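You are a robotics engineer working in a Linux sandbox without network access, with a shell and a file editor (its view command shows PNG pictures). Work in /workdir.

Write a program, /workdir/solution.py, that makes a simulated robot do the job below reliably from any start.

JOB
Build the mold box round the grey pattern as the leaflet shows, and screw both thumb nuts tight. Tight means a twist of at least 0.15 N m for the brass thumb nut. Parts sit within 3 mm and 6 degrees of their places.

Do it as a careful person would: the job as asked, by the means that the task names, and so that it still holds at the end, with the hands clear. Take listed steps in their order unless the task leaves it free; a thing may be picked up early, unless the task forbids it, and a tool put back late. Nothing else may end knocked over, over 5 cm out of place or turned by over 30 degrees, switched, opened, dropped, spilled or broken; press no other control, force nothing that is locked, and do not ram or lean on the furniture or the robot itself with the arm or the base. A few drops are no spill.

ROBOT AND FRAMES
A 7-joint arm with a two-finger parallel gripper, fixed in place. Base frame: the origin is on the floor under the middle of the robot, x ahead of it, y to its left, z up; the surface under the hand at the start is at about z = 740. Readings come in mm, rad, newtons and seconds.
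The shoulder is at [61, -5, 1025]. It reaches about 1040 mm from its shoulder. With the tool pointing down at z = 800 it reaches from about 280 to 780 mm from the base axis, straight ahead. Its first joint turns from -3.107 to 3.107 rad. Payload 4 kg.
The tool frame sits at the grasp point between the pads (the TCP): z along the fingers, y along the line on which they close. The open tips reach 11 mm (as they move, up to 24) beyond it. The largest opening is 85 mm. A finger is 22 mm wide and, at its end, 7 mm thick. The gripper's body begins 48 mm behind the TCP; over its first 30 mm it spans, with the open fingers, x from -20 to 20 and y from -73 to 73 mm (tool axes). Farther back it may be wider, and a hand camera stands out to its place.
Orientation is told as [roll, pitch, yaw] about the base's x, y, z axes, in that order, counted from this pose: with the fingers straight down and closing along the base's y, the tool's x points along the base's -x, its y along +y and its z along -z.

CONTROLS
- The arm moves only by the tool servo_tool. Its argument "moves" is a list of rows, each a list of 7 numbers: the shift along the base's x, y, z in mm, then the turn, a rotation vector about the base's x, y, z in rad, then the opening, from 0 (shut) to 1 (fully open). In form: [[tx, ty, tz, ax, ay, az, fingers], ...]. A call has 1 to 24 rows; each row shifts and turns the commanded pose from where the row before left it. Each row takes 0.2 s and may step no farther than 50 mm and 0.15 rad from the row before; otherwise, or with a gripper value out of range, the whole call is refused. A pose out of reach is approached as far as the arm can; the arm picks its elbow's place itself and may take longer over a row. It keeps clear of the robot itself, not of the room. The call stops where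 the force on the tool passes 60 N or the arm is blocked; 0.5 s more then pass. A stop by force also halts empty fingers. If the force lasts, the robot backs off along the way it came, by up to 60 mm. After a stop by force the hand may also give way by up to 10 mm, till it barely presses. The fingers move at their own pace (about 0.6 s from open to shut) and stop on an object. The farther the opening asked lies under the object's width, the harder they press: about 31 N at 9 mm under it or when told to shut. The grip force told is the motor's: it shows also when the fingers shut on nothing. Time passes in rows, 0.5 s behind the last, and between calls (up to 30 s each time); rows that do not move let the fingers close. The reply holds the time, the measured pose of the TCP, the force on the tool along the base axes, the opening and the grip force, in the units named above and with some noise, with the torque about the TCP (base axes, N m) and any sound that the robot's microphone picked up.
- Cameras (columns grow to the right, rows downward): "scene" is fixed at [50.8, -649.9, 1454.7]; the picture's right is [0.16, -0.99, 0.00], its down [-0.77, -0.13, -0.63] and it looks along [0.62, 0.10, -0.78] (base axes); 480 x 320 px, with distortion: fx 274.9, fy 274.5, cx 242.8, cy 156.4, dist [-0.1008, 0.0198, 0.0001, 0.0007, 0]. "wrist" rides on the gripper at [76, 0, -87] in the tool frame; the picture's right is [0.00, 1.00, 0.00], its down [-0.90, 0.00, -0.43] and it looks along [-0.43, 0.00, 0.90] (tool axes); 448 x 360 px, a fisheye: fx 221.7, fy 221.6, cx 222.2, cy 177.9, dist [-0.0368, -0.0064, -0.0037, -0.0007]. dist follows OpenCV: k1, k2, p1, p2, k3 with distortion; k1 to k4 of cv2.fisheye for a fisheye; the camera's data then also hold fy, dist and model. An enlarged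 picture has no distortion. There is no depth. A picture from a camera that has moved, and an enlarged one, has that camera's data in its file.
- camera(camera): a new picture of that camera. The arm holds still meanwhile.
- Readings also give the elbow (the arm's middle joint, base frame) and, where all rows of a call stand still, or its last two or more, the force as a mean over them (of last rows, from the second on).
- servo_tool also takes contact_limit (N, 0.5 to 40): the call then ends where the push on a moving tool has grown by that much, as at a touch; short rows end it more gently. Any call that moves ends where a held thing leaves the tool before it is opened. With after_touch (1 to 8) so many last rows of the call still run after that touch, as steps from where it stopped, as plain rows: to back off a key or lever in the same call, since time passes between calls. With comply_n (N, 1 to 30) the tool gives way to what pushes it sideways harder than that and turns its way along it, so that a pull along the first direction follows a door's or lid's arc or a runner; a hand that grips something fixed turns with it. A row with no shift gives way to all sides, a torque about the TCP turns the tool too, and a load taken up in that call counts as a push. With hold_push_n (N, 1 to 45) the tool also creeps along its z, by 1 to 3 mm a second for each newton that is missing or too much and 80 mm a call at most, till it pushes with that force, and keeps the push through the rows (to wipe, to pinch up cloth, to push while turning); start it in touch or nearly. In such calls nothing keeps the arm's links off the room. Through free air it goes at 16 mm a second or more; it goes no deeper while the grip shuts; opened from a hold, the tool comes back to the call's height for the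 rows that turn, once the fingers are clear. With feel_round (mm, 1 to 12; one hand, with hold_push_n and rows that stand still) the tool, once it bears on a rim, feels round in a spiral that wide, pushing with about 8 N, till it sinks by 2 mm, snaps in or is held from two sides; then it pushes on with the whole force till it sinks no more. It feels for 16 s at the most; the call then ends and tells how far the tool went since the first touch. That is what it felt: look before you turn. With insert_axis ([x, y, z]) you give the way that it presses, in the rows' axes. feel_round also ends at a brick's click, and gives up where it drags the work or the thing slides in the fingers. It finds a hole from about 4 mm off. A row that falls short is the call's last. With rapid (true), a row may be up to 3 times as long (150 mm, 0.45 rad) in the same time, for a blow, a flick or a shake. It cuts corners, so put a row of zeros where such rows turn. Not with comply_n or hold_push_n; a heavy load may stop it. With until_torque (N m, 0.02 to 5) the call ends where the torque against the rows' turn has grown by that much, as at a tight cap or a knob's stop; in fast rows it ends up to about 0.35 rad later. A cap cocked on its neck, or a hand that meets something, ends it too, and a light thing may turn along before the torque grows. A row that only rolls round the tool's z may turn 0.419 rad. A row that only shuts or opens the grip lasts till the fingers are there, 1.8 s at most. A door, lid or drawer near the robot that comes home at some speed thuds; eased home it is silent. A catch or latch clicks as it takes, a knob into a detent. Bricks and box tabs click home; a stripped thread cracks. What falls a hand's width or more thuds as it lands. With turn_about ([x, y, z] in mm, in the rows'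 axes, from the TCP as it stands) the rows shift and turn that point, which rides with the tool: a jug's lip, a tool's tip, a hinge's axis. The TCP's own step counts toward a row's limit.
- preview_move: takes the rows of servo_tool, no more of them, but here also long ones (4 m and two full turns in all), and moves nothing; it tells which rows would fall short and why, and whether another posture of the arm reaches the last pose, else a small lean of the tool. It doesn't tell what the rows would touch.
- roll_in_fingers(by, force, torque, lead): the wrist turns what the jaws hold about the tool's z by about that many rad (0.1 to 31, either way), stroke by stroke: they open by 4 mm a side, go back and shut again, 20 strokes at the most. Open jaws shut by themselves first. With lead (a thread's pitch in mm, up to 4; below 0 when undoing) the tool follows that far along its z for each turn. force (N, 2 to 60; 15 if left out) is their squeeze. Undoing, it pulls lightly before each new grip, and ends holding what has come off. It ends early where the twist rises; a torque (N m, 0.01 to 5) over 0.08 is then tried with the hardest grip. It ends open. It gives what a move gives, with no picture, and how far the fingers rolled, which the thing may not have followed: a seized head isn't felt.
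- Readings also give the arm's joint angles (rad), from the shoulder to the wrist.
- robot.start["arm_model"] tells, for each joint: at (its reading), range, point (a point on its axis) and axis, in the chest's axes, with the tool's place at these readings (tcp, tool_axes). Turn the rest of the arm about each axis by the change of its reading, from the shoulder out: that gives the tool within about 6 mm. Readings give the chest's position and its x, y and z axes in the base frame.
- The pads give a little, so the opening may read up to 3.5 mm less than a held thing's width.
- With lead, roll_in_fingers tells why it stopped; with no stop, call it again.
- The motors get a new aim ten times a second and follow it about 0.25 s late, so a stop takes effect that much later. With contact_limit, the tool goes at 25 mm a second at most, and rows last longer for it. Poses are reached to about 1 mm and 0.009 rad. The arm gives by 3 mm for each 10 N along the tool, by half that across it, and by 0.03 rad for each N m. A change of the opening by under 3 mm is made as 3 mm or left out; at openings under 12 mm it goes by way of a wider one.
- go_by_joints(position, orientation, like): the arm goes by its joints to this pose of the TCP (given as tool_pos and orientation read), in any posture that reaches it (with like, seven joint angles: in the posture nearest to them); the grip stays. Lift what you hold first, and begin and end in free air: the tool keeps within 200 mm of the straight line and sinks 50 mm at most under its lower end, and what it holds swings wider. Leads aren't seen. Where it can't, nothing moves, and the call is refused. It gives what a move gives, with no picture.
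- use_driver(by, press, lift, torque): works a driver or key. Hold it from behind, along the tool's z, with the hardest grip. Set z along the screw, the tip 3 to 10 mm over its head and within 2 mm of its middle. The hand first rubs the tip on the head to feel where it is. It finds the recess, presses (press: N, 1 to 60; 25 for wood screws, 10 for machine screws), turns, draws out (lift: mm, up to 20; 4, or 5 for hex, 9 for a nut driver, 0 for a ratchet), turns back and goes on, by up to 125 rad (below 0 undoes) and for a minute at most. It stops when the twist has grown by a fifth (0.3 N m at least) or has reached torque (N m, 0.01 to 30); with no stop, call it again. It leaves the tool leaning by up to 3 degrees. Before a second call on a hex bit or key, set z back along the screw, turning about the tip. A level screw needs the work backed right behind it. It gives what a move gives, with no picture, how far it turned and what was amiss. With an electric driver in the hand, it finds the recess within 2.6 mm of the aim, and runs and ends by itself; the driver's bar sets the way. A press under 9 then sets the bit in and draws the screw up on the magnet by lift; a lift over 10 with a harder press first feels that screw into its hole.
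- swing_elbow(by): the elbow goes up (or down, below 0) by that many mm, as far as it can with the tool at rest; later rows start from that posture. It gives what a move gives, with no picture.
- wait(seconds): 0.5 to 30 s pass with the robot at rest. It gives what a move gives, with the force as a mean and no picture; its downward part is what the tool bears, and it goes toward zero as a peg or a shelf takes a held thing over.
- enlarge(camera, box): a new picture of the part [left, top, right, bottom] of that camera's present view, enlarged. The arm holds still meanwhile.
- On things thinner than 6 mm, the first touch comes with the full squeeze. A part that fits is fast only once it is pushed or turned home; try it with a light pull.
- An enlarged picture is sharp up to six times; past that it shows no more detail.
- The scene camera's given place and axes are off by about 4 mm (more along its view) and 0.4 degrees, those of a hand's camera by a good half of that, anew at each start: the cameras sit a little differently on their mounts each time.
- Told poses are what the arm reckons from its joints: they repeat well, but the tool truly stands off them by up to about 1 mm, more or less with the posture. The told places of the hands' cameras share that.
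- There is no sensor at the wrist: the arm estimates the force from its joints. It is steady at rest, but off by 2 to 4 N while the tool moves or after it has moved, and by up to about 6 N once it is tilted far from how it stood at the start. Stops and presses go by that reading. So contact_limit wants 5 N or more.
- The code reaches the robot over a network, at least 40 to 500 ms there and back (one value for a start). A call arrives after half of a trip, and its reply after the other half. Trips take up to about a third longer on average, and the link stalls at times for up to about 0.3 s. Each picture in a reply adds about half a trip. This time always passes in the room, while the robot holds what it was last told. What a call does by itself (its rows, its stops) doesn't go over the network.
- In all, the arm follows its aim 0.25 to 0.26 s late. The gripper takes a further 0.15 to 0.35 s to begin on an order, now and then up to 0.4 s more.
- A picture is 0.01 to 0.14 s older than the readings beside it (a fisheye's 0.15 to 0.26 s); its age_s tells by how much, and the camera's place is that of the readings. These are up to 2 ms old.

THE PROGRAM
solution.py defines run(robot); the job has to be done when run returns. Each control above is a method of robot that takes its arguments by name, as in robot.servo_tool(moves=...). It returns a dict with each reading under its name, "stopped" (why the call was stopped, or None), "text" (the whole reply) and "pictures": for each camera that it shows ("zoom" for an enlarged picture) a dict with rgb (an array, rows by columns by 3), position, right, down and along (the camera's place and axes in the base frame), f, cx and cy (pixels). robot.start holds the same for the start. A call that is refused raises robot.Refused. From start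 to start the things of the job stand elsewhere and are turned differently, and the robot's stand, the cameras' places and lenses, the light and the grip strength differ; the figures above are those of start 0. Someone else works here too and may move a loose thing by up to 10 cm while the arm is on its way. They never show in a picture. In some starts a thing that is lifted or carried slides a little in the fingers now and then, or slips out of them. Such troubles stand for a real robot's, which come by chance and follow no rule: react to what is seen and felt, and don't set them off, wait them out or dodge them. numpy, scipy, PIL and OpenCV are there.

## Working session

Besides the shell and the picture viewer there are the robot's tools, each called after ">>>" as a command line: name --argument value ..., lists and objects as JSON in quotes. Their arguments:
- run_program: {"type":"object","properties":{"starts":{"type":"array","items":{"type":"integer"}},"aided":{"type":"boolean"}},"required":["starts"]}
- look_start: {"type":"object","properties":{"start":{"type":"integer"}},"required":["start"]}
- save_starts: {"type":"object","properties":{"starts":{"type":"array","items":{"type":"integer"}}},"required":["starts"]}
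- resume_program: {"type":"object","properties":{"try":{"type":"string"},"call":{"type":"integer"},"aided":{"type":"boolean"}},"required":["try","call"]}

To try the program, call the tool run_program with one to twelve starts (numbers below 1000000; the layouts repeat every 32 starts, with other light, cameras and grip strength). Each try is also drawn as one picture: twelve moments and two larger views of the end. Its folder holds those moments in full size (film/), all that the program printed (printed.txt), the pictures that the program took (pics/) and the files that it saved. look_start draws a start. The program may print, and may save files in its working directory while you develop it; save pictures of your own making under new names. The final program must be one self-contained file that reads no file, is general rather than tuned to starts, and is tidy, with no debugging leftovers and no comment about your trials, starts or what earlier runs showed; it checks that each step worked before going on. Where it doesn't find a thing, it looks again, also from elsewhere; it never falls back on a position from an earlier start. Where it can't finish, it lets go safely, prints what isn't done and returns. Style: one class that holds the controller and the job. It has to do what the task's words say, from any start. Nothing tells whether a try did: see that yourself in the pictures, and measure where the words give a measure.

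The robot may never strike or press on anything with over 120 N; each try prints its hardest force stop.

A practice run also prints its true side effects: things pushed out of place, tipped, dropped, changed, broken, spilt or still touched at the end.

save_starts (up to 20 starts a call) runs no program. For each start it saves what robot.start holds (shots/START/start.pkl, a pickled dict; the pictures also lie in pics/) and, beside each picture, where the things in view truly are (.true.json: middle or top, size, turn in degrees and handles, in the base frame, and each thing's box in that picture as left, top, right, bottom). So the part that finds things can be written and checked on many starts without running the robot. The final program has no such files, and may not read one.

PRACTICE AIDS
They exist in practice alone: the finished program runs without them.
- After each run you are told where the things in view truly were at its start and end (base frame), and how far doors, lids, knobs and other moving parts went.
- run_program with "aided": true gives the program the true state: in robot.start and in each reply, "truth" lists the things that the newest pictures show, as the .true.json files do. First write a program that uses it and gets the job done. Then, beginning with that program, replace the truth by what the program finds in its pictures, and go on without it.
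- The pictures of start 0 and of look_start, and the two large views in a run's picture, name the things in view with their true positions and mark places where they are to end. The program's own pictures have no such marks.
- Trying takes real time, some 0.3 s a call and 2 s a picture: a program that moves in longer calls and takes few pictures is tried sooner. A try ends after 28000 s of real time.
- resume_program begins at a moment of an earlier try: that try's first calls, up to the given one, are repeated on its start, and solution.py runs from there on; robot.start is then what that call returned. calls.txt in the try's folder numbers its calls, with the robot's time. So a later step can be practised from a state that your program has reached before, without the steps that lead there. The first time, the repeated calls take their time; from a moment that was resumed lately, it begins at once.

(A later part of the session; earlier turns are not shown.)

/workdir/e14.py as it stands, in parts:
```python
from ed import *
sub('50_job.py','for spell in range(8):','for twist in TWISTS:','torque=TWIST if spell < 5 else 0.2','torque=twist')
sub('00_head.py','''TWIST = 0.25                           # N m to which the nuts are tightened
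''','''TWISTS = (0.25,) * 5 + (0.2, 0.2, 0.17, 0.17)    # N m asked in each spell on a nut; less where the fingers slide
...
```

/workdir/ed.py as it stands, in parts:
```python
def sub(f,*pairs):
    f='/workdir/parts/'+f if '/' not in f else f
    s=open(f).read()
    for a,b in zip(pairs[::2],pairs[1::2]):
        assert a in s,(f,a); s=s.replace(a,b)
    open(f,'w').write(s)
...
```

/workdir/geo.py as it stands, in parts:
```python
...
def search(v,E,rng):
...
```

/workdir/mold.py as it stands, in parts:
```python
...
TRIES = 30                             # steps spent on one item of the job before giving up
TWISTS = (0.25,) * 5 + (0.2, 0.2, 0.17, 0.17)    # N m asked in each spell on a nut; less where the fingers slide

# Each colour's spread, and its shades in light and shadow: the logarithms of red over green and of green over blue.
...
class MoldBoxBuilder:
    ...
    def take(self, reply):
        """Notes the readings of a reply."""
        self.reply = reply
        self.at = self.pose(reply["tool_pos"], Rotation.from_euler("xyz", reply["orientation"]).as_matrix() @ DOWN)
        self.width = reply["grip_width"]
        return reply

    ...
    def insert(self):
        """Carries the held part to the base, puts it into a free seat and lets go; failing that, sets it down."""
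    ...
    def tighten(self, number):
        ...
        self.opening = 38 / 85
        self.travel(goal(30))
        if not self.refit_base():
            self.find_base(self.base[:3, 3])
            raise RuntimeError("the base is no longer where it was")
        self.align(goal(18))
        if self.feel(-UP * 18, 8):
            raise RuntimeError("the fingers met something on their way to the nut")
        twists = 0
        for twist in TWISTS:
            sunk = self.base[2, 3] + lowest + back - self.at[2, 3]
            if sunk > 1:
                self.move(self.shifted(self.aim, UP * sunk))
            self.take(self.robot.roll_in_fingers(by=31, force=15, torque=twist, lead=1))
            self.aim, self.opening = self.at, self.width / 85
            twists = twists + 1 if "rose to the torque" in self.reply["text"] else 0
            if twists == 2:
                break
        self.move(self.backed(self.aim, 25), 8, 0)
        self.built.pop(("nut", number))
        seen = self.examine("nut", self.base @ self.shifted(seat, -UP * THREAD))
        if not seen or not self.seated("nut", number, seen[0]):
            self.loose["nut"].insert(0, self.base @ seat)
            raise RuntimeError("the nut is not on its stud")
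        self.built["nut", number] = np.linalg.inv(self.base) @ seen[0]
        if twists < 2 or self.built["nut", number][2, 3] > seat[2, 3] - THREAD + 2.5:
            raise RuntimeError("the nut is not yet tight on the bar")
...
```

>>> run_program --starts '[17,49,81]' --aided true

```text
start 17: the program ran to its end; ended at 1065 s after 406 calls; force stops 0; side effects: none; picture: runs/031_start17/film.png
truly, at the start (base frame, mm): grooved mold base middle [486.0, -501.0, 789.0], turned 117.0 degrees; grey hexagon pattern middle [567.0, -232.0, 757.0], turned -62.0 degrees; blue mold wall middle [635.0, -338.0, 771.0], turned -135.0 degrees; orange mold wall middle [409.0, -600.0, 771.0], turned -45.0 degrees; blue mold wall middle [681.0, -384.0, 771.0], turned -135.0 degrees; orange mold wall middle [365.0, -643.0, 771.0], turned -45.0 degrees; black clamp bar middle [627.0, -572.0, 754.0], turned -146.0 degrees; white pouring cone middle [360.0, -338.0, 758.0], turned 168.0 degrees; brass thumb nut middle [280.0, -628.0, 756.0], turned 48.0 degrees; brass thumb nut middle [331.0, -408.0, 747.0], turned -74.0 degrees; small red hexagon middle [773.0, -94.0, 748.0], turned -135.0 degrees
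truly, at the end (base frame, mm): grooved mold base middle [486.0, -500.0, 789.0], turned 117.0 degrees; grey hexagon pattern middle [486.0, -501.0, 769.0], turned -63.0 degrees; blue mold wall middle [520.0, -483.0, 783.0], turned 117.0 degrees; orange mold wall middle [504.0, -537.0, 783.0], turned 27.0 degrees; blue mold wall middle [452.0, -518.0, 783.0], turned 117.0 degrees; orange mold wall middle [467.0, -464.0, 783.0], turned 27.0 degrees; black clamp bar middle [485.0, -500.0, 810.0], turned 117.0 degrees; white pouring cone middle [485.0, -500.0, 821.0], turned -180.0 degrees; brass thumb nut middle [519.0, -564.0, 822.0], turned 47.0 degrees; brass thumb nut middle [453.0, -436.0, 822.0], turned -89.0 degrees; brown project board middle [522.0, -494.0, 750.0], turned -135.0 degrees; leaflet middle [701.0, -701.0, 873.0], turned -135.0 degrees
truly, parts that move: brown kit box inner wall turns from 90 (shut) to 0 (open) degrees: -0 at the start, -0 to -0 on the way, -0 at the end
The mold box is built and both nuts are tight.

start 49: the program ran to its end; ended at 1557 s after 502 calls; force stops 0; side effects: none; picture: runs/031_start49/film.png
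truly, at the start (base frame, mm): grooved mold base middle [486.0, -501.0, 789.0], turned 117.0 degrees; grey hexagon pattern middle [567.0, -232.0, 757.0], turned -62.0 degrees; blue mold wall middle [635.0, -338.0, 771.0], turned -135.0 degrees; orange mold wall middle [409.0, -600.0, 771.0], turned -45.0 degrees; blue mold wall middle [681.0, -384.0, 771.0], turned -135.0 degrees; orange mold wall middle [365.0, -643.0, 771.0], turned -45.0 degrees; black clamp bar middle [627.0, -572.0, 754.0], turned -146.0 degrees; white pouring cone middle [360.0, -338.0, 758.0], turned 168.0 degrees; brass thumb nut middle [280.0, -628.0, 756.0], turned 48.0 degrees; brass thumb nut middle [331.0, -408.0, 747.0], turned -74.0 degrees; small red hexagon middle [773.0, -94.0, 748.0], turned -135.0 degrees
truly, at the end (base frame, mm): grooved mold base middle [498.0, -520.0, 789.0], turned 120.0 degrees; grey hexagon pattern middle [498.0, -520.0, 769.0], turned -60.0 degrees; blue mold wall middle [531.0, -502.0, 783.0], turned 119.0 degrees; orange mold wall middle [518.0, -556.0, 783.0], turned 30.0 degrees; blue mold wall middle [465.0, -539.0, 783.0], turned 119.0 degrees; orange mold wall middle [478.0, -485.0, 783.0], turned 30.0 degrees; black clamp bar middle [498.0, -521.0, 810.0], turned 120.0 degrees; white pouring cone middle [498.0, -520.0, 821.0], turned 154.0 degrees; brass thumb nut middle [462.0, -458.0, 822.0], turned 46.0 degrees; brass thumb nut middle [534.0, -583.0, 822.0], turned -104.0 degrees; brown project board middle [522.0, -494.0, 750.0], turned -135.0 degrees; leaflet middle [701.0, -701.0, 873.0], turned -135.0 degrees
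truly, parts that move: brown kit box inner wall turns from 90 (shut) to 0 (open) degrees: -0 at the start, -0 to -0 on the way, -0 at the end; brown kit box wall top turns from 90 (shut) to 0 (open) degrees: -0 at the start, -0 to -0 on the way, -0 at the end
While trying to put in pattern 1: the pattern is no longer where it was.
While trying to put in nut 1: the nut slipped out of the fingers.
While trying to tighten nut 2: the nut is not yet tight on the bar.
The mold box is built and both nuts are tight.

start 81: the program ran to its end; ended at 1064 s after 448 calls; force stops 0; side effects: none; picture: runs/031_start81/film.png
truly, at the start (base frame, mm): grooved mold base middle [486.0, -501.0, 789.0], turned 117.0 degrees; grey hexagon pattern middle [567.0, -232.0, 757.0], turned -62.0 degrees; blue mold wall middle [635.0, -338.0, 771.0], turned -135.0 degrees; orange mold wall middle [409.0, -600.0, 771.0], turned -45.0 degrees; blue mold wall middle [681.0, -384.0, 771.0], turned -135.0 degrees; orange mold wall middle [365.0, -643.0, 771.0], turned -45.0 degrees; black clamp bar middle [627.0, -572.0, 754.0], turned -146.0 degrees; white pouring cone middle [360.0, -338.0, 758.0], turned 168.0 degrees; brass thumb nut middle [280.0, -628.0, 756.0], turned 48.0 degrees; brass thumb nut middle [331.0, -408.0, 747.0], turned -74.0 degrees; small red hexagon middle [773.0, -94.0, 748.0], turned -135.0 degrees
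truly, at the end (base frame, mm): grooved mold base middle [486.0, -501.0, 789.0], turned 117.0 degrees; grey hexagon pattern middle [487.0, -501.0, 769.0], turned -63.0 degrees; blue mold wall middle [520.0, -484.0, 783.0], turned 117.0 degrees; orange mold wall middle [504.0, -537.0, 783.0], turned 27.0 degrees; blue mold wall middle [452.0, -519.0, 783.0], turned 117.0 degrees; orange mold wall middle [467.0, -465.0, 783.0], turned 27.0 degrees; black clamp bar middle [486.0, -501.0, 810.0], turned 117.0 degrees; white pouring cone middle [486.0, -501.0, 821.0], turned -180.0 degrees; brass thumb nut middle [519.0, -565.0, 822.0], turned 46.0 degrees; brass thumb nut middle [453.0, -437.0, 822.0], turned -76.0 degrees; brown project board middle [522.0, -494.0, 750.0], turned -135.0 degrees; leaflet middle [701.0, -701.0, 873.0], turned -135.0 degrees
truly, parts that move: brown kit box inner wall turns from 90 (shut) to 0 (open) degrees: -0 at the start, -0 to -0 on the way, -0 at the end
While trying to put in bar 1: the bar slipped out of the fingers.
The mold box is built and both nuts are tight.
```

```bash
cd /workdir; awk '/=== build nut/{f=1} f' runs/031_start49/log.txt | cut -c1-260
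```

```text
 272  558 === build nut 14:37:25
 276  567 examine nut [88, 89] [ 330.5 -408.3  747.3] t0.0 y-0.7 0.86 ERR [-0.54 -0.26  0.27] y0.0 tilt 0 1s
 276  567 plan 0.00 [ 330.5 -408.3  767.6] t180.0 y-60.7 roll 3.07 str -243 28 41 True grip [ 0.   0.  20.3] t180.0 y-60.0 0.6s
 282  578 picked w 27.2 [ 0.2  0.  20.3] t179.7 y-60.3
 284  580   stop in row 4: the held thing left the tool; the commande [329.9, -407.9, 872.6] [-0.4, -1.3, 2.1]
 284  581 !!! While trying to put in nut 1: the nut slipped out of the fingers.
 284  581 recover
 286  584 === build bar 14:37:38
 289  587 base 92 [ 485.94 -501.53] 117.24 0.66 ERR [ 0.34  0.4  -0.27] y0.2 tilt 0
 291  592 examine bar [91, 93] onbase [-0.3  0.3 44.7] t1.9 y-179.7 0.55 ERR [-0.38  0.24 -0.02] y0.5 tilt 0 1s
 291  592 === build nut 14:37:44
 295  601 examine nut [94, 95] [ 296.2 -436.   747.3] t180.0 y154.9 0.72 ERR [ 0.23 -0.03  0.27] y0.0 tilt 180 1s
 296  601 plan 7.58 [ 283.2 -429.9  763.9] t126.0 y-25.1 roll 4.29 str -402 28 41 False grip [-5.  -0.  21.4] t54.0 y180.0 0.5s
 296  601 plan 0.01 [ 279.5 -628.2  777.2] t179.0 y-60.0 roll 3.34 str -64 28 41 True grip [ 0.  -0.  20.3] t180.0 y-60.0 0.4s
 296  601 === build nut 14:37:50
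 300  610 examine nut [96, 97] [ 280.  -628.   756.3] t0.0 y4.5 0.80 ERR [-0.04  0.03  0.27] y0.0 tilt 0 1s
 300  610 plan 0.02 [ 280.  -628.   776.6] t180.0 y-55.5 roll 3.41 str -67 28 41 True grip [ 0.   0.  20.3] t180.0 y-60.0 0.4s
 306  624 picked w 27.2 [-1.5  0.  20.6] t179.7 y-59.9
 309  629 grip 99 [-2.03 -0.03 19.81] ax [ 0. -6.] 0.87 ERR [-0.62  0.53 -0.79] y0.0 tilt 0
 310  629 base 100 [ 485.97 -501.49] 117.20 0.80 ERR [ 0.34  0.36 -0.27] y0.2 tilt 0
 313  636 grip 101 [-1.82 -0.   19.45] ax [-1. -4.] 0.87 ERR [-0.34  0.77 -0.46] y-0.0 tilt 0
 314  636 base 102 [ 485.68 -501.45] 117.20 0.86 ERR [ 0.11  0.54 -0.27] y0.2 tilt 0
 322  650 align 4 [ 0.25 -0.48 -0.11] 6.1 mrad roll 3.15 str -128
 323  650   stop touch [453.6, -438.8, 848.4] [0.6, -0.6, 0.0]
 323  652 lower True nut [-0.35  0.02 -0.31]
 325  656 === build nut 14:38:38
 328  657 base 104 [ 485.83 -501.41] 117.26 0.80 ERR [ 0.08  0.44 -0.27] y0.3 tilt 0
 330  662 examine nut [103, 105] onbase [72.1  0.2 64.1] t0.5 y-104.9 0.78 ERR [-0.39 -0.4   1.35] y-0.0 tilt 0 1s
 330  662 === build nut 14:38:44
 334  670 examine nut [106, 107] [ 296.3 -436.2  747.3] t180.0 y52.1 0.68 ERR [ 0.29 -0.2   0.27] y0.0 tilt 180 1s
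 335  670 plan 7.59 [ 283.1 -430.6  763.9] t126.0 y-22.9 roll 4.33 str -393 28 41 False grip [-5.  -0.  21.4] t54.0 y-81.0 0.5s
 340  681   stop touch [283.9, -432.0, 761.9] [-1.2, -0.5, -1.2]
 343  688 picked w 27.2 [-5.2 -0.  19.4] t54.0 y-81.0
 344  688 plan 1.64 [ 280.7 -427.1  769.4] t124.9 y-62.8 roll 3.74 str -446 28 41 True grip [-2.5  0.  22.9] t144.0 y-115.0 0.4s
 345  688   <preview_move> ['would fall short: row 17 (row 17: joint 6 at its end (1 is at the shoulder); short by 31.0 mm and 0.052 rad; another posture of the arm reaches the last pose)'] None
 346  688 plan 1.42 [ 295.7 -419.   765.4] t126.0 y-87.9 roll 2.18 str -429 28 41 True grip [ 1.5 -0.  20.9] t144.0 y-102.2 0.4s
 347  688 rest at [ 295.2 -436.7  754.3] t90.0 y-0.5 2.2s
 350  699 grip 109 [-5.29 -0.08 18.51] ax [-805.   -1.] 0.70 ERR [-0.02  0.21 -1.43] y-0.0 tilt 90
 354  710 === build nut 14:39:23
 358  718 examine nut [110, 111] [ 299.1 -438.2  754.3] t90.0 y-1.1 0.86 ERR [ 0.05 -0.19  0.3 ] y0.0 tilt 90 1s
 360  718 plan 1.52 [ 298.2 -418.8  766.5] t125.8 y-98.8 roll 2.14 str -444 28 41 True grip [ 1.5 -0.  22.9] t144.0 y-90.0 0.6s
 366  734 picked w 28.1 [ 0.9 -0.  22.2] t144.3 y-89.9
 370  743 grip 113 [ 1.1  -0.05 21.39] ax [-587.   -4.] 0.87 ERR [-0.31 -0.87 -1.51] y0.0 tilt 0
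 371  743 base 114 [ 485.14 -500.73] 117.37 0.79 ERR [-0.35 -0.87 -0.07] y0.4 tilt 0
 374  750 grip 115 [ 1.19 -0.06 21.3 ] ax [-588.   -3.] 0.89 ERR [-0.29 -0.52 -1.05] y-0.0 tilt 0
 375  750 base 116 [ 485.32 -500.82] 117.35 0.79 ERR [-0.33 -0.67 -0.08] y0.4 tilt 0
 381  761 align 3 [-0.14 -0.1   0.31] 3.2 mrad roll 4.76 str -37
 382  764 lower True nut [ 0.56 -0.   -0.29]
 384  768 === build nut 14:40:12
 387  770 base 118 [ 485.55 -501.54] 117.21 0.62 ERR [-0.7   0.04 -0.27] y0.2 tilt 0
 389  776 examine nut [117, 119] onbase [72.2 -0.1 64.1] t1.1 y-104.8 0.78 ERR [-0.38 -0.34  1.39] y-0.0 tilt 0 1s
 389  776 === build nut 14:40:18
 392  778 base 121 [ 485.79 -501.02] 117.18 0.69 ERR [-0.14  0.12 -0.28] y0.2 tilt 0
 394  784 examine nut [120, 122] onbase [-72.    0.4  63.8] t0.6 y30.5 0.86 ERR [-0.64 -0.24  1.07] y-0.0 tilt 0 1s
 394  784 === tighten 0
 396  787 base 123 [ 485.64 -501.55] 117.26 0.81 ERR [-0.57  0.32 -0.27] y0.3 tilt 0
 404  798 align 4 [ 0.34  0.15 -0.02] 6.0 mrad roll 4.45 str -128
 406  801   <roll_in_fingers> ['fingers rolled: 17.279', 'strokes: 6'] [452.1, -437.2, 847.4]
 407  867   <roll_in_fingers> ['fingers rolled: 15.533', 'strokes: 6'] [451.4, -437.5, 846.0]
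 408  939   <roll_in_fingers> ['fingers rolled: 7.121', 'strokes: 7'] [451.1, -437.5, 844.8]
 409 1001   <roll_in_fingers> ['fingers rolled: 0.035', 'strokes: 2', 'stopped: the twist at the wrist rose to the torque asked for'] [450.6, -437.4, 844.9]
 410 1013   <roll_in_fingers> ['fingers rolled: 4.433', 'strokes: 8'] [452.0, -437.2, 845.0]
 411 1076   <roll_in_fingers> ['fingers rolled: 0.035', 'strokes: 2', 'stopped: the twist at the wrist rose to the torque asked for'] [451.8, -437.0, 845.0]
 412 1087   <roll_in_fingers> ['fingers rolled: 0.017', 'strokes: 2', 'stopped: the twist at the wrist rose to the torque asked for'] [451.6, -436.9, 845.0]
 416 1103 base 125 [ 485.03 -500.89] 117.31 0.86 ERR [-0.04 -0.1  -0.27] y0.3 tilt 0
 418 1108 examine nut [124, 126] onbase [72.1 -0.1 58.2] t0.2 y0.0 0.81 ERR [-0.1   0.09  1.47] y-0.0 tilt 0 1s
 418 1108 === tighten 1
 420 1111 base 127 [ 484.76 -500.83] 117.38 0.83 ERR [-0.15 -0.24 -0.28] y0.4 tilt 0
 428 1122 align 4 [ 0.27  0.31 -0.48] 5.1 mrad roll 4.45 str -8
 430 1125   <roll_in_fingers> ['fingers rolled: 16.581', 'strokes: 6'] [518.1, -563.9, 847.3]
 431 1189   <roll_in_fingers> ['fingers rolled: 15.708', 'strokes: 6'] [517.9, -564.1, 845.9]
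 432 1262   <roll_in_fingers> ['fingers rolled: 8.674', 'strokes: 8'] [518.6, -564.5, 845.5]
 433 1338   <roll_in_fingers> ['fingers rolled: 0.035', 'strokes: 2', 'stopped: the twist at the wrist rose to the torque asked for'] [518.3, -564.7, 845.8]
 434 1350   <roll_in_fingers> ['fingers rolled: 10.996', 'strokes: 6'] [518.4, -564.6, 846.8]
 435 1410   <roll_in_fingers> ['fingers rolled: 0.0', 'strokes: 0', 'stopped: the grip shut on nothing'] [516.2, -563.9, 846.4]
 436 1412   <roll_in_fingers> ['fingers rolled: 0.0', 'strokes: 0', 'stopped: the jaws are shut, and hold nothing'] [516.6, -563.6, 846.7]
 437 1414   <roll_in_fingers> ['fingers rolled: 0.0', 'strokes: 0', 'stopped: the jaws are shut, and hold nothing'] [516.6, -563.6, 846.7]
 438 1417   <roll_in_fingers> ['fingers rolled: 0.0', 'strokes: 0', 'stopped: the jaws are shut, and hold nothing'] [516.6, -563.6, 846.7]
 442 1424 base 129 [ 484.76 -500.83] 117.38 0.41 ERR [14.81 17.81 -2.55] y-2.6 tilt 0
 444 1429 find_base [ 485. -501.  765.] [ 497.6 -520.8  765.3] t0.0 y119.7
 445 1429 base 131 [ 497.85 -520.37] 119.64 0.88 ERR [ 0.35 -0.2  -0.25] y-0.4 tilt 0
 448 1435 base 133 [ 498.04 -520.3 ] 119.60 0.82 ERR [ 0.22 -0.26 -0.22] y-0.4 tilt 0
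 450 1440 examine nut [132, 134] onbase [-72.1   0.2  58.1] t0.4 y0.1 0.87 ERR [-0.56  0.24  1.35] y-0.0 tilt 0 1s
 450 1440 examine nut [132, 134] onbase [-72.1   0.2  58.1] t0.4 y0.1 0.87 ERR [-0.56  0.24  1.35] y-0.0 tilt 0 4s
 450 1440 !!! While trying to tighten nut 2: the nut is not yet tight on the bar.
 450 1440 recover
 452 1444 === tighten 1
 454 1448 base 135 [ 497.88 -520.04] 119.68 0.86 ERR [-0.12  0.02 -0.27] y-0.3 tilt 0
 460 1456 align 3 [0.11 0.04 0.15] 1.9 mrad roll 4.45 str -9
 462 1459   <roll_in_fingers> ['fingers rolled: 0.873', 'strokes: 2', 'stopped: the twist at the wrist rose to the torque asked for'] [532.9, -582.2, 840.9]
 464 1475   <roll_in_fingers> ['fingers rolled: 0.0', 'strokes: 2', 'stopped: the twist at the wrist rose to the torque asked for'] [532.8, -582.1, 843.2]
 468 1491 base 137 [ 498.08 -519.85] 119.57 0.83 ERR [ 0.06 -0.15 -0.28] y-0.4 tilt 0
 470 1496 examine nut [136, 138] onbase [-72.   -0.2  58.4] t0.6 y0.2 0.87 ERR [-0.52  0.63  1.68] y0.0 tilt 0 1s
 470 1496 === build cone 14:54:29
 474 1505 examine cone [139, 140] [ 360.2 -338.2  757.3] t0.0 y-1.6 0.78 ERR [ 0.24 -0.24 -0.73] y-0.0 tilt 0 1s
 474 1505 plan 0.01 [ 360.2 -338.2  786.4] t180.0 y-31.6 roll 3.44 str -277 36 49 True grip [ 0.  -0.  29.1] t180.0 y-30.0 0.1s
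 480 1516 picked w 36.0 [-1.5 -0.  28.6] t179.8 y-29.7
 483 1522 grip 142 [-1.31 -0.02 26.48] ax [-3. -1.] 0.95 ERR [ 0.02  0.2  -0.81] y0.0 tilt 0
 484 1522 base 143 [ 498.29 -520.32] 119.57 0.90 ERR [ 0.43  0.02 -0.27] y-0.4 tilt 0
 487 1529 grip 144 [-1.26 -0.07 26.45] ax [-3. -1.] 0.93 ERR [-0.26  0.2  -0.95] y0.0 tilt 0
 488 1529 base 145 [ 497.95 -520.2 ] 119.57 0.95 ERR [ 0.11  0.18 -0.27] y-0.4 tilt 0
 492 1538 align 2 [ 0.07  0.02 -0.71] 5.1 mrad roll 3.22 str -36
 493 1538   stop touch [499.1, -521.6, 848.6] [2.0, -0.5, 0.0]
 493 1542 lower True cone [ 0.27 -0.38 -0.31]
 495 1545 === build cone 14:55:22
 498 1547 base 147 [ 497.88 -520.24] 119.54 0.89 ERR [-0.    0.28 -0.26] y-0.5 tilt 0
 500 1552 examine cone [146, 148] onbase [-0.1 -0.7 57.6] t0.4 y-135.0 0.91 ERR [ 0.38 -0.16  1.82] y0.0 tilt 0 1s
 502 1556 !!! The mold box is built and both nuts are tight.
```

```bash
cd /workdir; for s in 17 81; do awk '/=== tighten/{f=1} f' runs/031_start$s/log.txt | cut -c1-260; done
```

```text
 334  560 === tighten 0
 336  563 base 107 [ 486.02 -500.54] 117.07 0.81 ERR [ 0.23 -0.4  -0.47] y0.1 tilt 0
 338  566 align 1 [-0.05  0.23  0.74] 3.3 mrad roll 4.45 str -128
 340  568   <roll_in_fingers> ['fingers rolled: 17.279', 'strokes: 6'] [453.0, -436.8, 848.7]
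 341  634   <roll_in_fingers> ['fingers rolled: 15.533', 'strokes: 6'] [453.0, -435.6, 847.7]
 342  706   <roll_in_fingers> ['fingers rolled: 4.73', 'strokes: 4', 'stopped: the twist at the wrist rose to the torque asked for'] [452.4, -436.7, 847.6]
 343  744   <roll_in_fingers> ['fingers rolled: 5.655', 'strokes: 6', 'stopped: the twist at the wrist rose to the torque asked for'] [452.9, -435.8, 849.3]
 347  798 base 109 [ 485.46 -499.59] 117.00 0.86 ERR [-0.21 -0.58 -0.47] y-0.0 tilt 0
 349  801 examine nut [108, 110] onbase [71.9 -0.1 58. ] t0.3 y0.0 0.84 ERR [0.81 0.37 1.49] y-0.0 tilt 0 1s
 349  801 === tighten 1
 351  804 base 111 [ 486.36 -499.  ] 117.08 0.84 ERR [ 1.66 -0.34 -0.46] y0.1 tilt 0
 359  813 align 4 [-0.14 -0.7   0.06] 4.1 mrad roll 4.45 str -7
 361  816   <roll_in_fingers> ['fingers rolled: 16.581', 'strokes: 6'] [519.1, -562.5, 847.0]
 362  880   <roll_in_fingers> ['fingers rolled: 15.708', 'strokes: 6'] [519.6, -561.9, 845.4]
 363  952   <roll_in_fingers> ['fingers rolled: 5.62', 'strokes: 4', 'stopped: the twist at the wrist rose to the torque asked for'] [519.7, -561.8, 846.1]
 364  992   <roll_in_fingers> ['fingers rolled: 0.017', 'strokes: 2', 'stopped: the twist at the wrist rose to the torque asked for'] [520.2, -561.3, 846.4]
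 368 1006 base 113 [ 486.64 -498.7 ] 117.12 0.80 ERR [-1.43 -0.04 -0.54] y0.1 tilt 0
 370 1010 examine nut [112, 114] onbase [-72.3   0.1  58.2] t0.4 y0.1 0.86 ERR [0.47 0.97 1.62] y0.0 tilt 0 1s
 370 1010 === build cone 14:47:04
 374 1018 examine cone [115, 116] [ 360.5 -337.8  757.5] t0.0 y-0.1 0.73 ERR [ 0.45  0.17 -0.53] y0.0 tilt 0 1s
 374 1018 plan 0.01 [ 360.5 -337.8  786.6] t180.0 y-60.1 roll 2.94 str -277 36 49 True grip [ 0.  -0.  29.1] t180.0 y-60.0 0.1s
 380 1028 picked w 35.6 [ 0.3 -0.  28.7] t179.8 y-60.1
 383 1033 grip 118 [ 0.36  0.15 27.08] ax [ 1. -2.] 0.85 ERR [-0.69 -1.13 -0.92] y-0.0 tilt 0
 384 1033 base 119 [ 486.27 -499.3 ] 117.11 0.91 ERR [-0.34 -0.67 -0.47] y0.1 tilt 0
 387 1039 grip 120 [ 0.46  0.14 26.97] ax [-1. -1.] 0.85 ERR [-0.13 -0.46 -1.63] y-0.0 tilt 0
 388 1039 base 121 [ 486.07 -499.1 ] 117.12 0.89 ERR [-0.62 -0.65 -0.47] y0.1 tilt 0
 396 1050 align 4 [-0.16 -0.29  0.06] 1.3 mrad roll 3.17 str -62
 397 1053 lower True cone [-0.06 -0.39 -0.24]
 399 1056 === build cone 14:47:48
 402 1057 base 123 [ 486.22 -499.04] 117.15 0.91 ERR [-0.55 -0.82 -0.47] y0.2 tilt 0
 404 1061 examine cone [122, 124] onbase [-0.1  0.  57.4] t0.3 y-105.0 0.89 ERR [1.19 0.74 1.85] y0.0 tilt 0 1s
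 406 1065 !!! The mold box is built and both nuts are tight.
 369  598 === tighten 0
 371  602 base 117 [ 485.9  -501.21] 116.96 0.86 ERR [-0.19  0.14 -0.17] y-0.0 tilt 0
 379  610 align 4 [-0.35  0.14 -0.09] 7.3 mrad roll 4.45 str -128
 381  612   <roll_in_fingers> ['fingers rolled: 17.104', 'strokes: 6'] [452.9, -437.0, 846.9]
 382  677   <roll_in_fingers> ['fingers rolled: 15.708', 'strokes: 6'] [452.4, -436.6, 844.9]
 383  748   <roll_in_fingers> ['fingers rolled: 5.166', 'strokes: 4', 'stopped: the twist at the wrist rose to the torque asked for'] [452.7, -436.7, 844.4]
 384  787   <roll_in_fingers> ['fingers rolled: 0.035', 'strokes: 2', 'stopped: the twist at the wrist rose to the torque asked for'] [452.6, -436.7, 844.4]
 388  802 base 119 [ 485.   -500.73] 117.10 0.87 ERR [-0.06  1.04 -0.16] y0.1 tilt 0
 390  805 examine nut [118, 120] onbase [71.9  0.  58.3] t0.3 y0.1 0.85 ERR [-0.67  0.14  1.51] y0.0 tilt 0 1s
 390  805 === tighten 1
 392  808 base 121 [ 485.46 -500.49] 117.17 0.86 ERR [-0.28 -0.67 -0.21] y0.2 tilt 0
 400  816 align 4 [-0.11  0.28  0.53] 1.6 mrad roll 4.45 str -8
 402  819   <roll_in_fingers> ['fingers rolled: 16.581', 'strokes: 6'] [517.5, -563.9, 846.5]
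 403  884   <roll_in_fingers> ['fingers rolled: 15.708', 'strokes: 6'] [518.3, -564.2, 844.3]
 404  956   <roll_in_fingers> ['fingers rolled: 5.62', 'strokes: 4', 'stopped: the twist at the wrist rose to the torque asked for'] [518.3, -565.1, 843.5]
 405  995   <roll_in_fingers> ['fingers rolled: 0.017', 'strokes: 2', 'stopped: the twist at the wrist rose to the torque asked for'] [518.4, -565.0, 843.6]
 409 1009 base 123 [ 485.94 -500.78] 117.11 0.84 ERR [-0.16  0.13 -0.19] y0.1 tilt 0
 411 1013 examine nut [122, 124] onbase [-72.3   0.2  58.2] t0.6 y0.1 0.87 ERR [-0.47  0.05  1.35] y0.0 tilt 0 1s
 411 1013 === build cone 14:46:12
 415 1020 examine cone [125, 126] [ 359.8 -338.5  757.2] t0.0 y-0.4 0.66 ERR [-0.25 -0.51 -0.83] y0.0 tilt 0 1s
 415 1020 plan 0.01 [ 359.8 -338.5  786.3] t180.0 y-60.4 roll 2.93 str -278 36 49 True grip [ 0.   0.  29.1] t180.0 y-60.0 0.1s
 421 1030 picked w 35.5 [ 0.4 -0.  28. ] t179.7 y-60.1
 425 1035 grip 128 [ 0.34  0.3  26.05] ax [ 3. -2.] 0.92 ERR [-0.69  0.53 -0.96] y0.0 tilt 0
 426 1035 base 129 [ 485.64 -501.24] 117.15 0.91 ERR [-0.07  0.43 -0.17] y0.2 tilt 0
 429 1040 grip 130 [ 0.41  0.28 25.95] ax [ 4. -1.] 0.92 ERR [-0.31  0.13 -1.56] y0.0 tilt 0
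 430 1040 base 131 [ 485.6 -501.1] 117.14 0.93 ERR [-0.19  0.37 -0.17] y0.1 tilt 0
 438 1050 align 4 [ 0.05 -0.34  0.29] 3.3 mrad roll 3.17 str -63
 439 1050   stop touch [485.7, -500.4, 848.2] [1.0, -1.0, 1.0]
 439 1054 lower True cone [ 0.25  0.16 -0.11]
 441 1056 === build cone 14:46:46
 444 1057 base 133 [ 485.81 -501.28] 117.16 0.94 ERR [ 0.07  0.33 -0.17] y0.2 tilt 0
 446 1061 examine cone [132, 134] onbase [-0.1 -0.7 57.3] t0.1 y-104.9 0.93 ERR [0.44 0.02 1.46] y0.0 tilt 0 1s
 448 1064 !!! The mold box is built and both nuts are tight.
```

```bash
cd /workdir; python - <<'E'
import glob,re
for f in sorted(glob.glob('runs/0[23]*/log.txt')):
    seq=[];cur=None
    for l in open(f):
        if '=== tighten' in l: cur=[]; seq.append(cur)
        m=re.search(r"fingers rolled: ([\d.-]+)', 'strokes: (\d+)'(.*?)\]",l)
        if m and cur is not None: cur.append('%.1f/%s%s'%(float(m[1]),m[2],'!' if 'rose' in m[3] else ('?' if m[3] else '')))
    if seq: print(f[5:-8],' | '.join(' '.join(c) for c in seq))
E
```

```text
022_start64 16.9/6 15.7/6 5.2/4! 0.0/2! | 16.9/6 15.7/6 5.5/4! 0.0/2!
022_start65 17.3/6 12.6/5 7.9/5! 0.4/2! | 17.1/6 15.7/6 5.2/4! 0.0/2!
022_start68 16.9/6 15.7/6 5.2/4! 0.0/2! | 17.1/6 12.4/5 8.3/5! 0.0/2!
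022_start69 17.1/6 15.7/6 4.7/4! 0.0/2! | 17.1/6 15.7/6 4.7/4! 0.2/2!
024_start71 17.1/6 15.7/6 5.2/4! 0.0/2! | 17.1/6 15.7/6 4.7/4! 0.0/2!
025_start106 17.1/6 15.7/6 4.7/4! 0.0/2! | 17.1/6 15.7/6 5.2/4! 0.0/2!
025_start107 16.8/6 12.7/5 8.3/5! 0.0/2! | 16.9/6 15.7/6 5.2/4! 0.0/2!
025_start72 17.1/6 15.7/6 4.7/4! 0.0/2! | 17.1/6 15.7/6 4.7/4! 0.0/2!
025_start76 17.1/6 15.7/6 5.0/4! 0.0/2! | 17.1/6 12.6/5 8.3/5! 0.0/2!
025_start77 17.1/6 15.7/6 4.7/4! 0.0/2! | 17.1/6 12.6/5 8.3/5! 0.0/2!
025_start98 17.3/6 15.5/6 4.7/4! 1.0/4! | 17.1/6 15.7/6 5.2/4! 0.0/2!
025_start99 16.9/6 15.9/6 4.5/4! 0.0/2! | 16.9/6 15.7/6 5.1/4! 0.0/2!
026_start102 16.8/6 15.9/6 5.2/4! 0.0/2! | 16.9/6 12.6/5 7.9/5! 0.0/2!
027_start128 16.8/6 15.9/6 5.2/4! 0.0/2! | 16.9/6 15.7/6 5.2/4! 0.0/2!
027_start129 17.3/6 15.7/6 5.1/4! 0.0/2! | 17.1/6 15.7/6 5.2/4! 0.0/2!
027_start131 16.8/6 15.9/6 5.2/4! 0.0/2! | 16.9/6 15.7/6 5.2/4! 0.0/2!
027_start132 16.9/6 15.7/6 5.2/4! 0.0/2! | 17.1/6 15.7/6 5.0/4! 0.0/2!
027_start133 17.1/6 15.7/6 5.2/4! 0.0/2! | 17.1/6 12.6/5 7.9/5! 2.9/4!
027_start135 17.1/6 15.7/6 5.2/4! 0.0/2! | 17.1/6 15.7/6 5.2/4! 0.0/2!
027_start136 17.1/6 15.7/6 5.2/4! 0.0/2! | 17.1/6 15.7/6 4.7/4! 0.0/2!
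027_start137 17.1/6 12.6/5 7.9/5! 0.0/2! | 17.1/6 15.7/6 5.1/4! 0.0/2!
027_start140 17.1/6 12.6/5 7.9/5! 0.0/2! | 17.1/6 15.7/6 5.1/4! 0.0/2!
027_start141 17.1/6 12.6/5 7.9/5! 0.0/2! | 17.1/6 12.6/5 7.9/5! 0.0/2!
027_start142 16.8/6 15.9/6 5.2/4! 3.1/6! | 16.9/6 15.7/6 4.7/4! 1.0/4!
027_start143 17.1/6 15.7/6 4.7/4! 0.0/2! | 17.3/6 15.5/6 4.7/4! 0.0/2!
031_start17 17.3/6 15.5/6 4.7/4! 5.7/6! | 16.6/6 15.7/6 5.6/4! 0.0/2!
031_start49 17.3/6 15.5/6 7.1/7 0.0/2! 4.4/8 0.0/2! 0.0/2! | 16.6/6 15.7/6 8.7/8 0.0/2! 11.0/6 0.0/0? 0.0/0? 0.0/0? 0.0/0? | 0.9/2! 0.0/2!
031_start81 17.1/6 15.7/6 5.2/4! 0.0/2! | 16.6/6 15.7/6 5.6/4! 0.0/2!
```

```bash
cd /workdir; cat > /tmp/e3.py <<'E'
import sys; sys.path.insert(0,'/workdir')
from ed import *
sub('00_head.py',
'''TWISTS = (0.25,) * 5 + (0.2, 0.2, 0.17, 0.17)    # N m asked in each spell on a nut; less where the fingers slide
''',
'''TWISTS = (0.25, 0.2, 0.2, 0.17)        # N m asked of a nut: till it resists, to make sure, and where the fingers slide
''')
sub('50_job.py',
'''        twists = 0
        for twist in TWISTS:
''',
'''        twists = resisted = 0
        for spell in range(9):
''',
'''            self.take(self.robot.roll_in_fingers(by=31, force=15, torque=twist, lead=1))
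            self.aim, self.opening = self.at, self.width / 85
            twists = twists + 1 if "rose to the torque" in self.reply["text"] else 0
            if twists == 2:
                break
''',
'''            reply = self.take(self.robot.roll_in_fingers(by=31, force=15, torque=TWISTS[min(resisted, 3)], lead=1))
            self.aim, self.opening = self.at, self.width / 85
            twists = twists + 1 if "rose to the torque" in reply["text"] else 0
            if twists == 2 or self.width < 20:
                break
            resisted += twists > 0 or reply["fingers rolled"] < 2 * reply["strokes"] or spell > 3
''')
E
python /tmp/e3.py; sh build.sh; awk 'length>120' mold.py; cmp solution.py dev_solution.py
```

```text
(no output)
```

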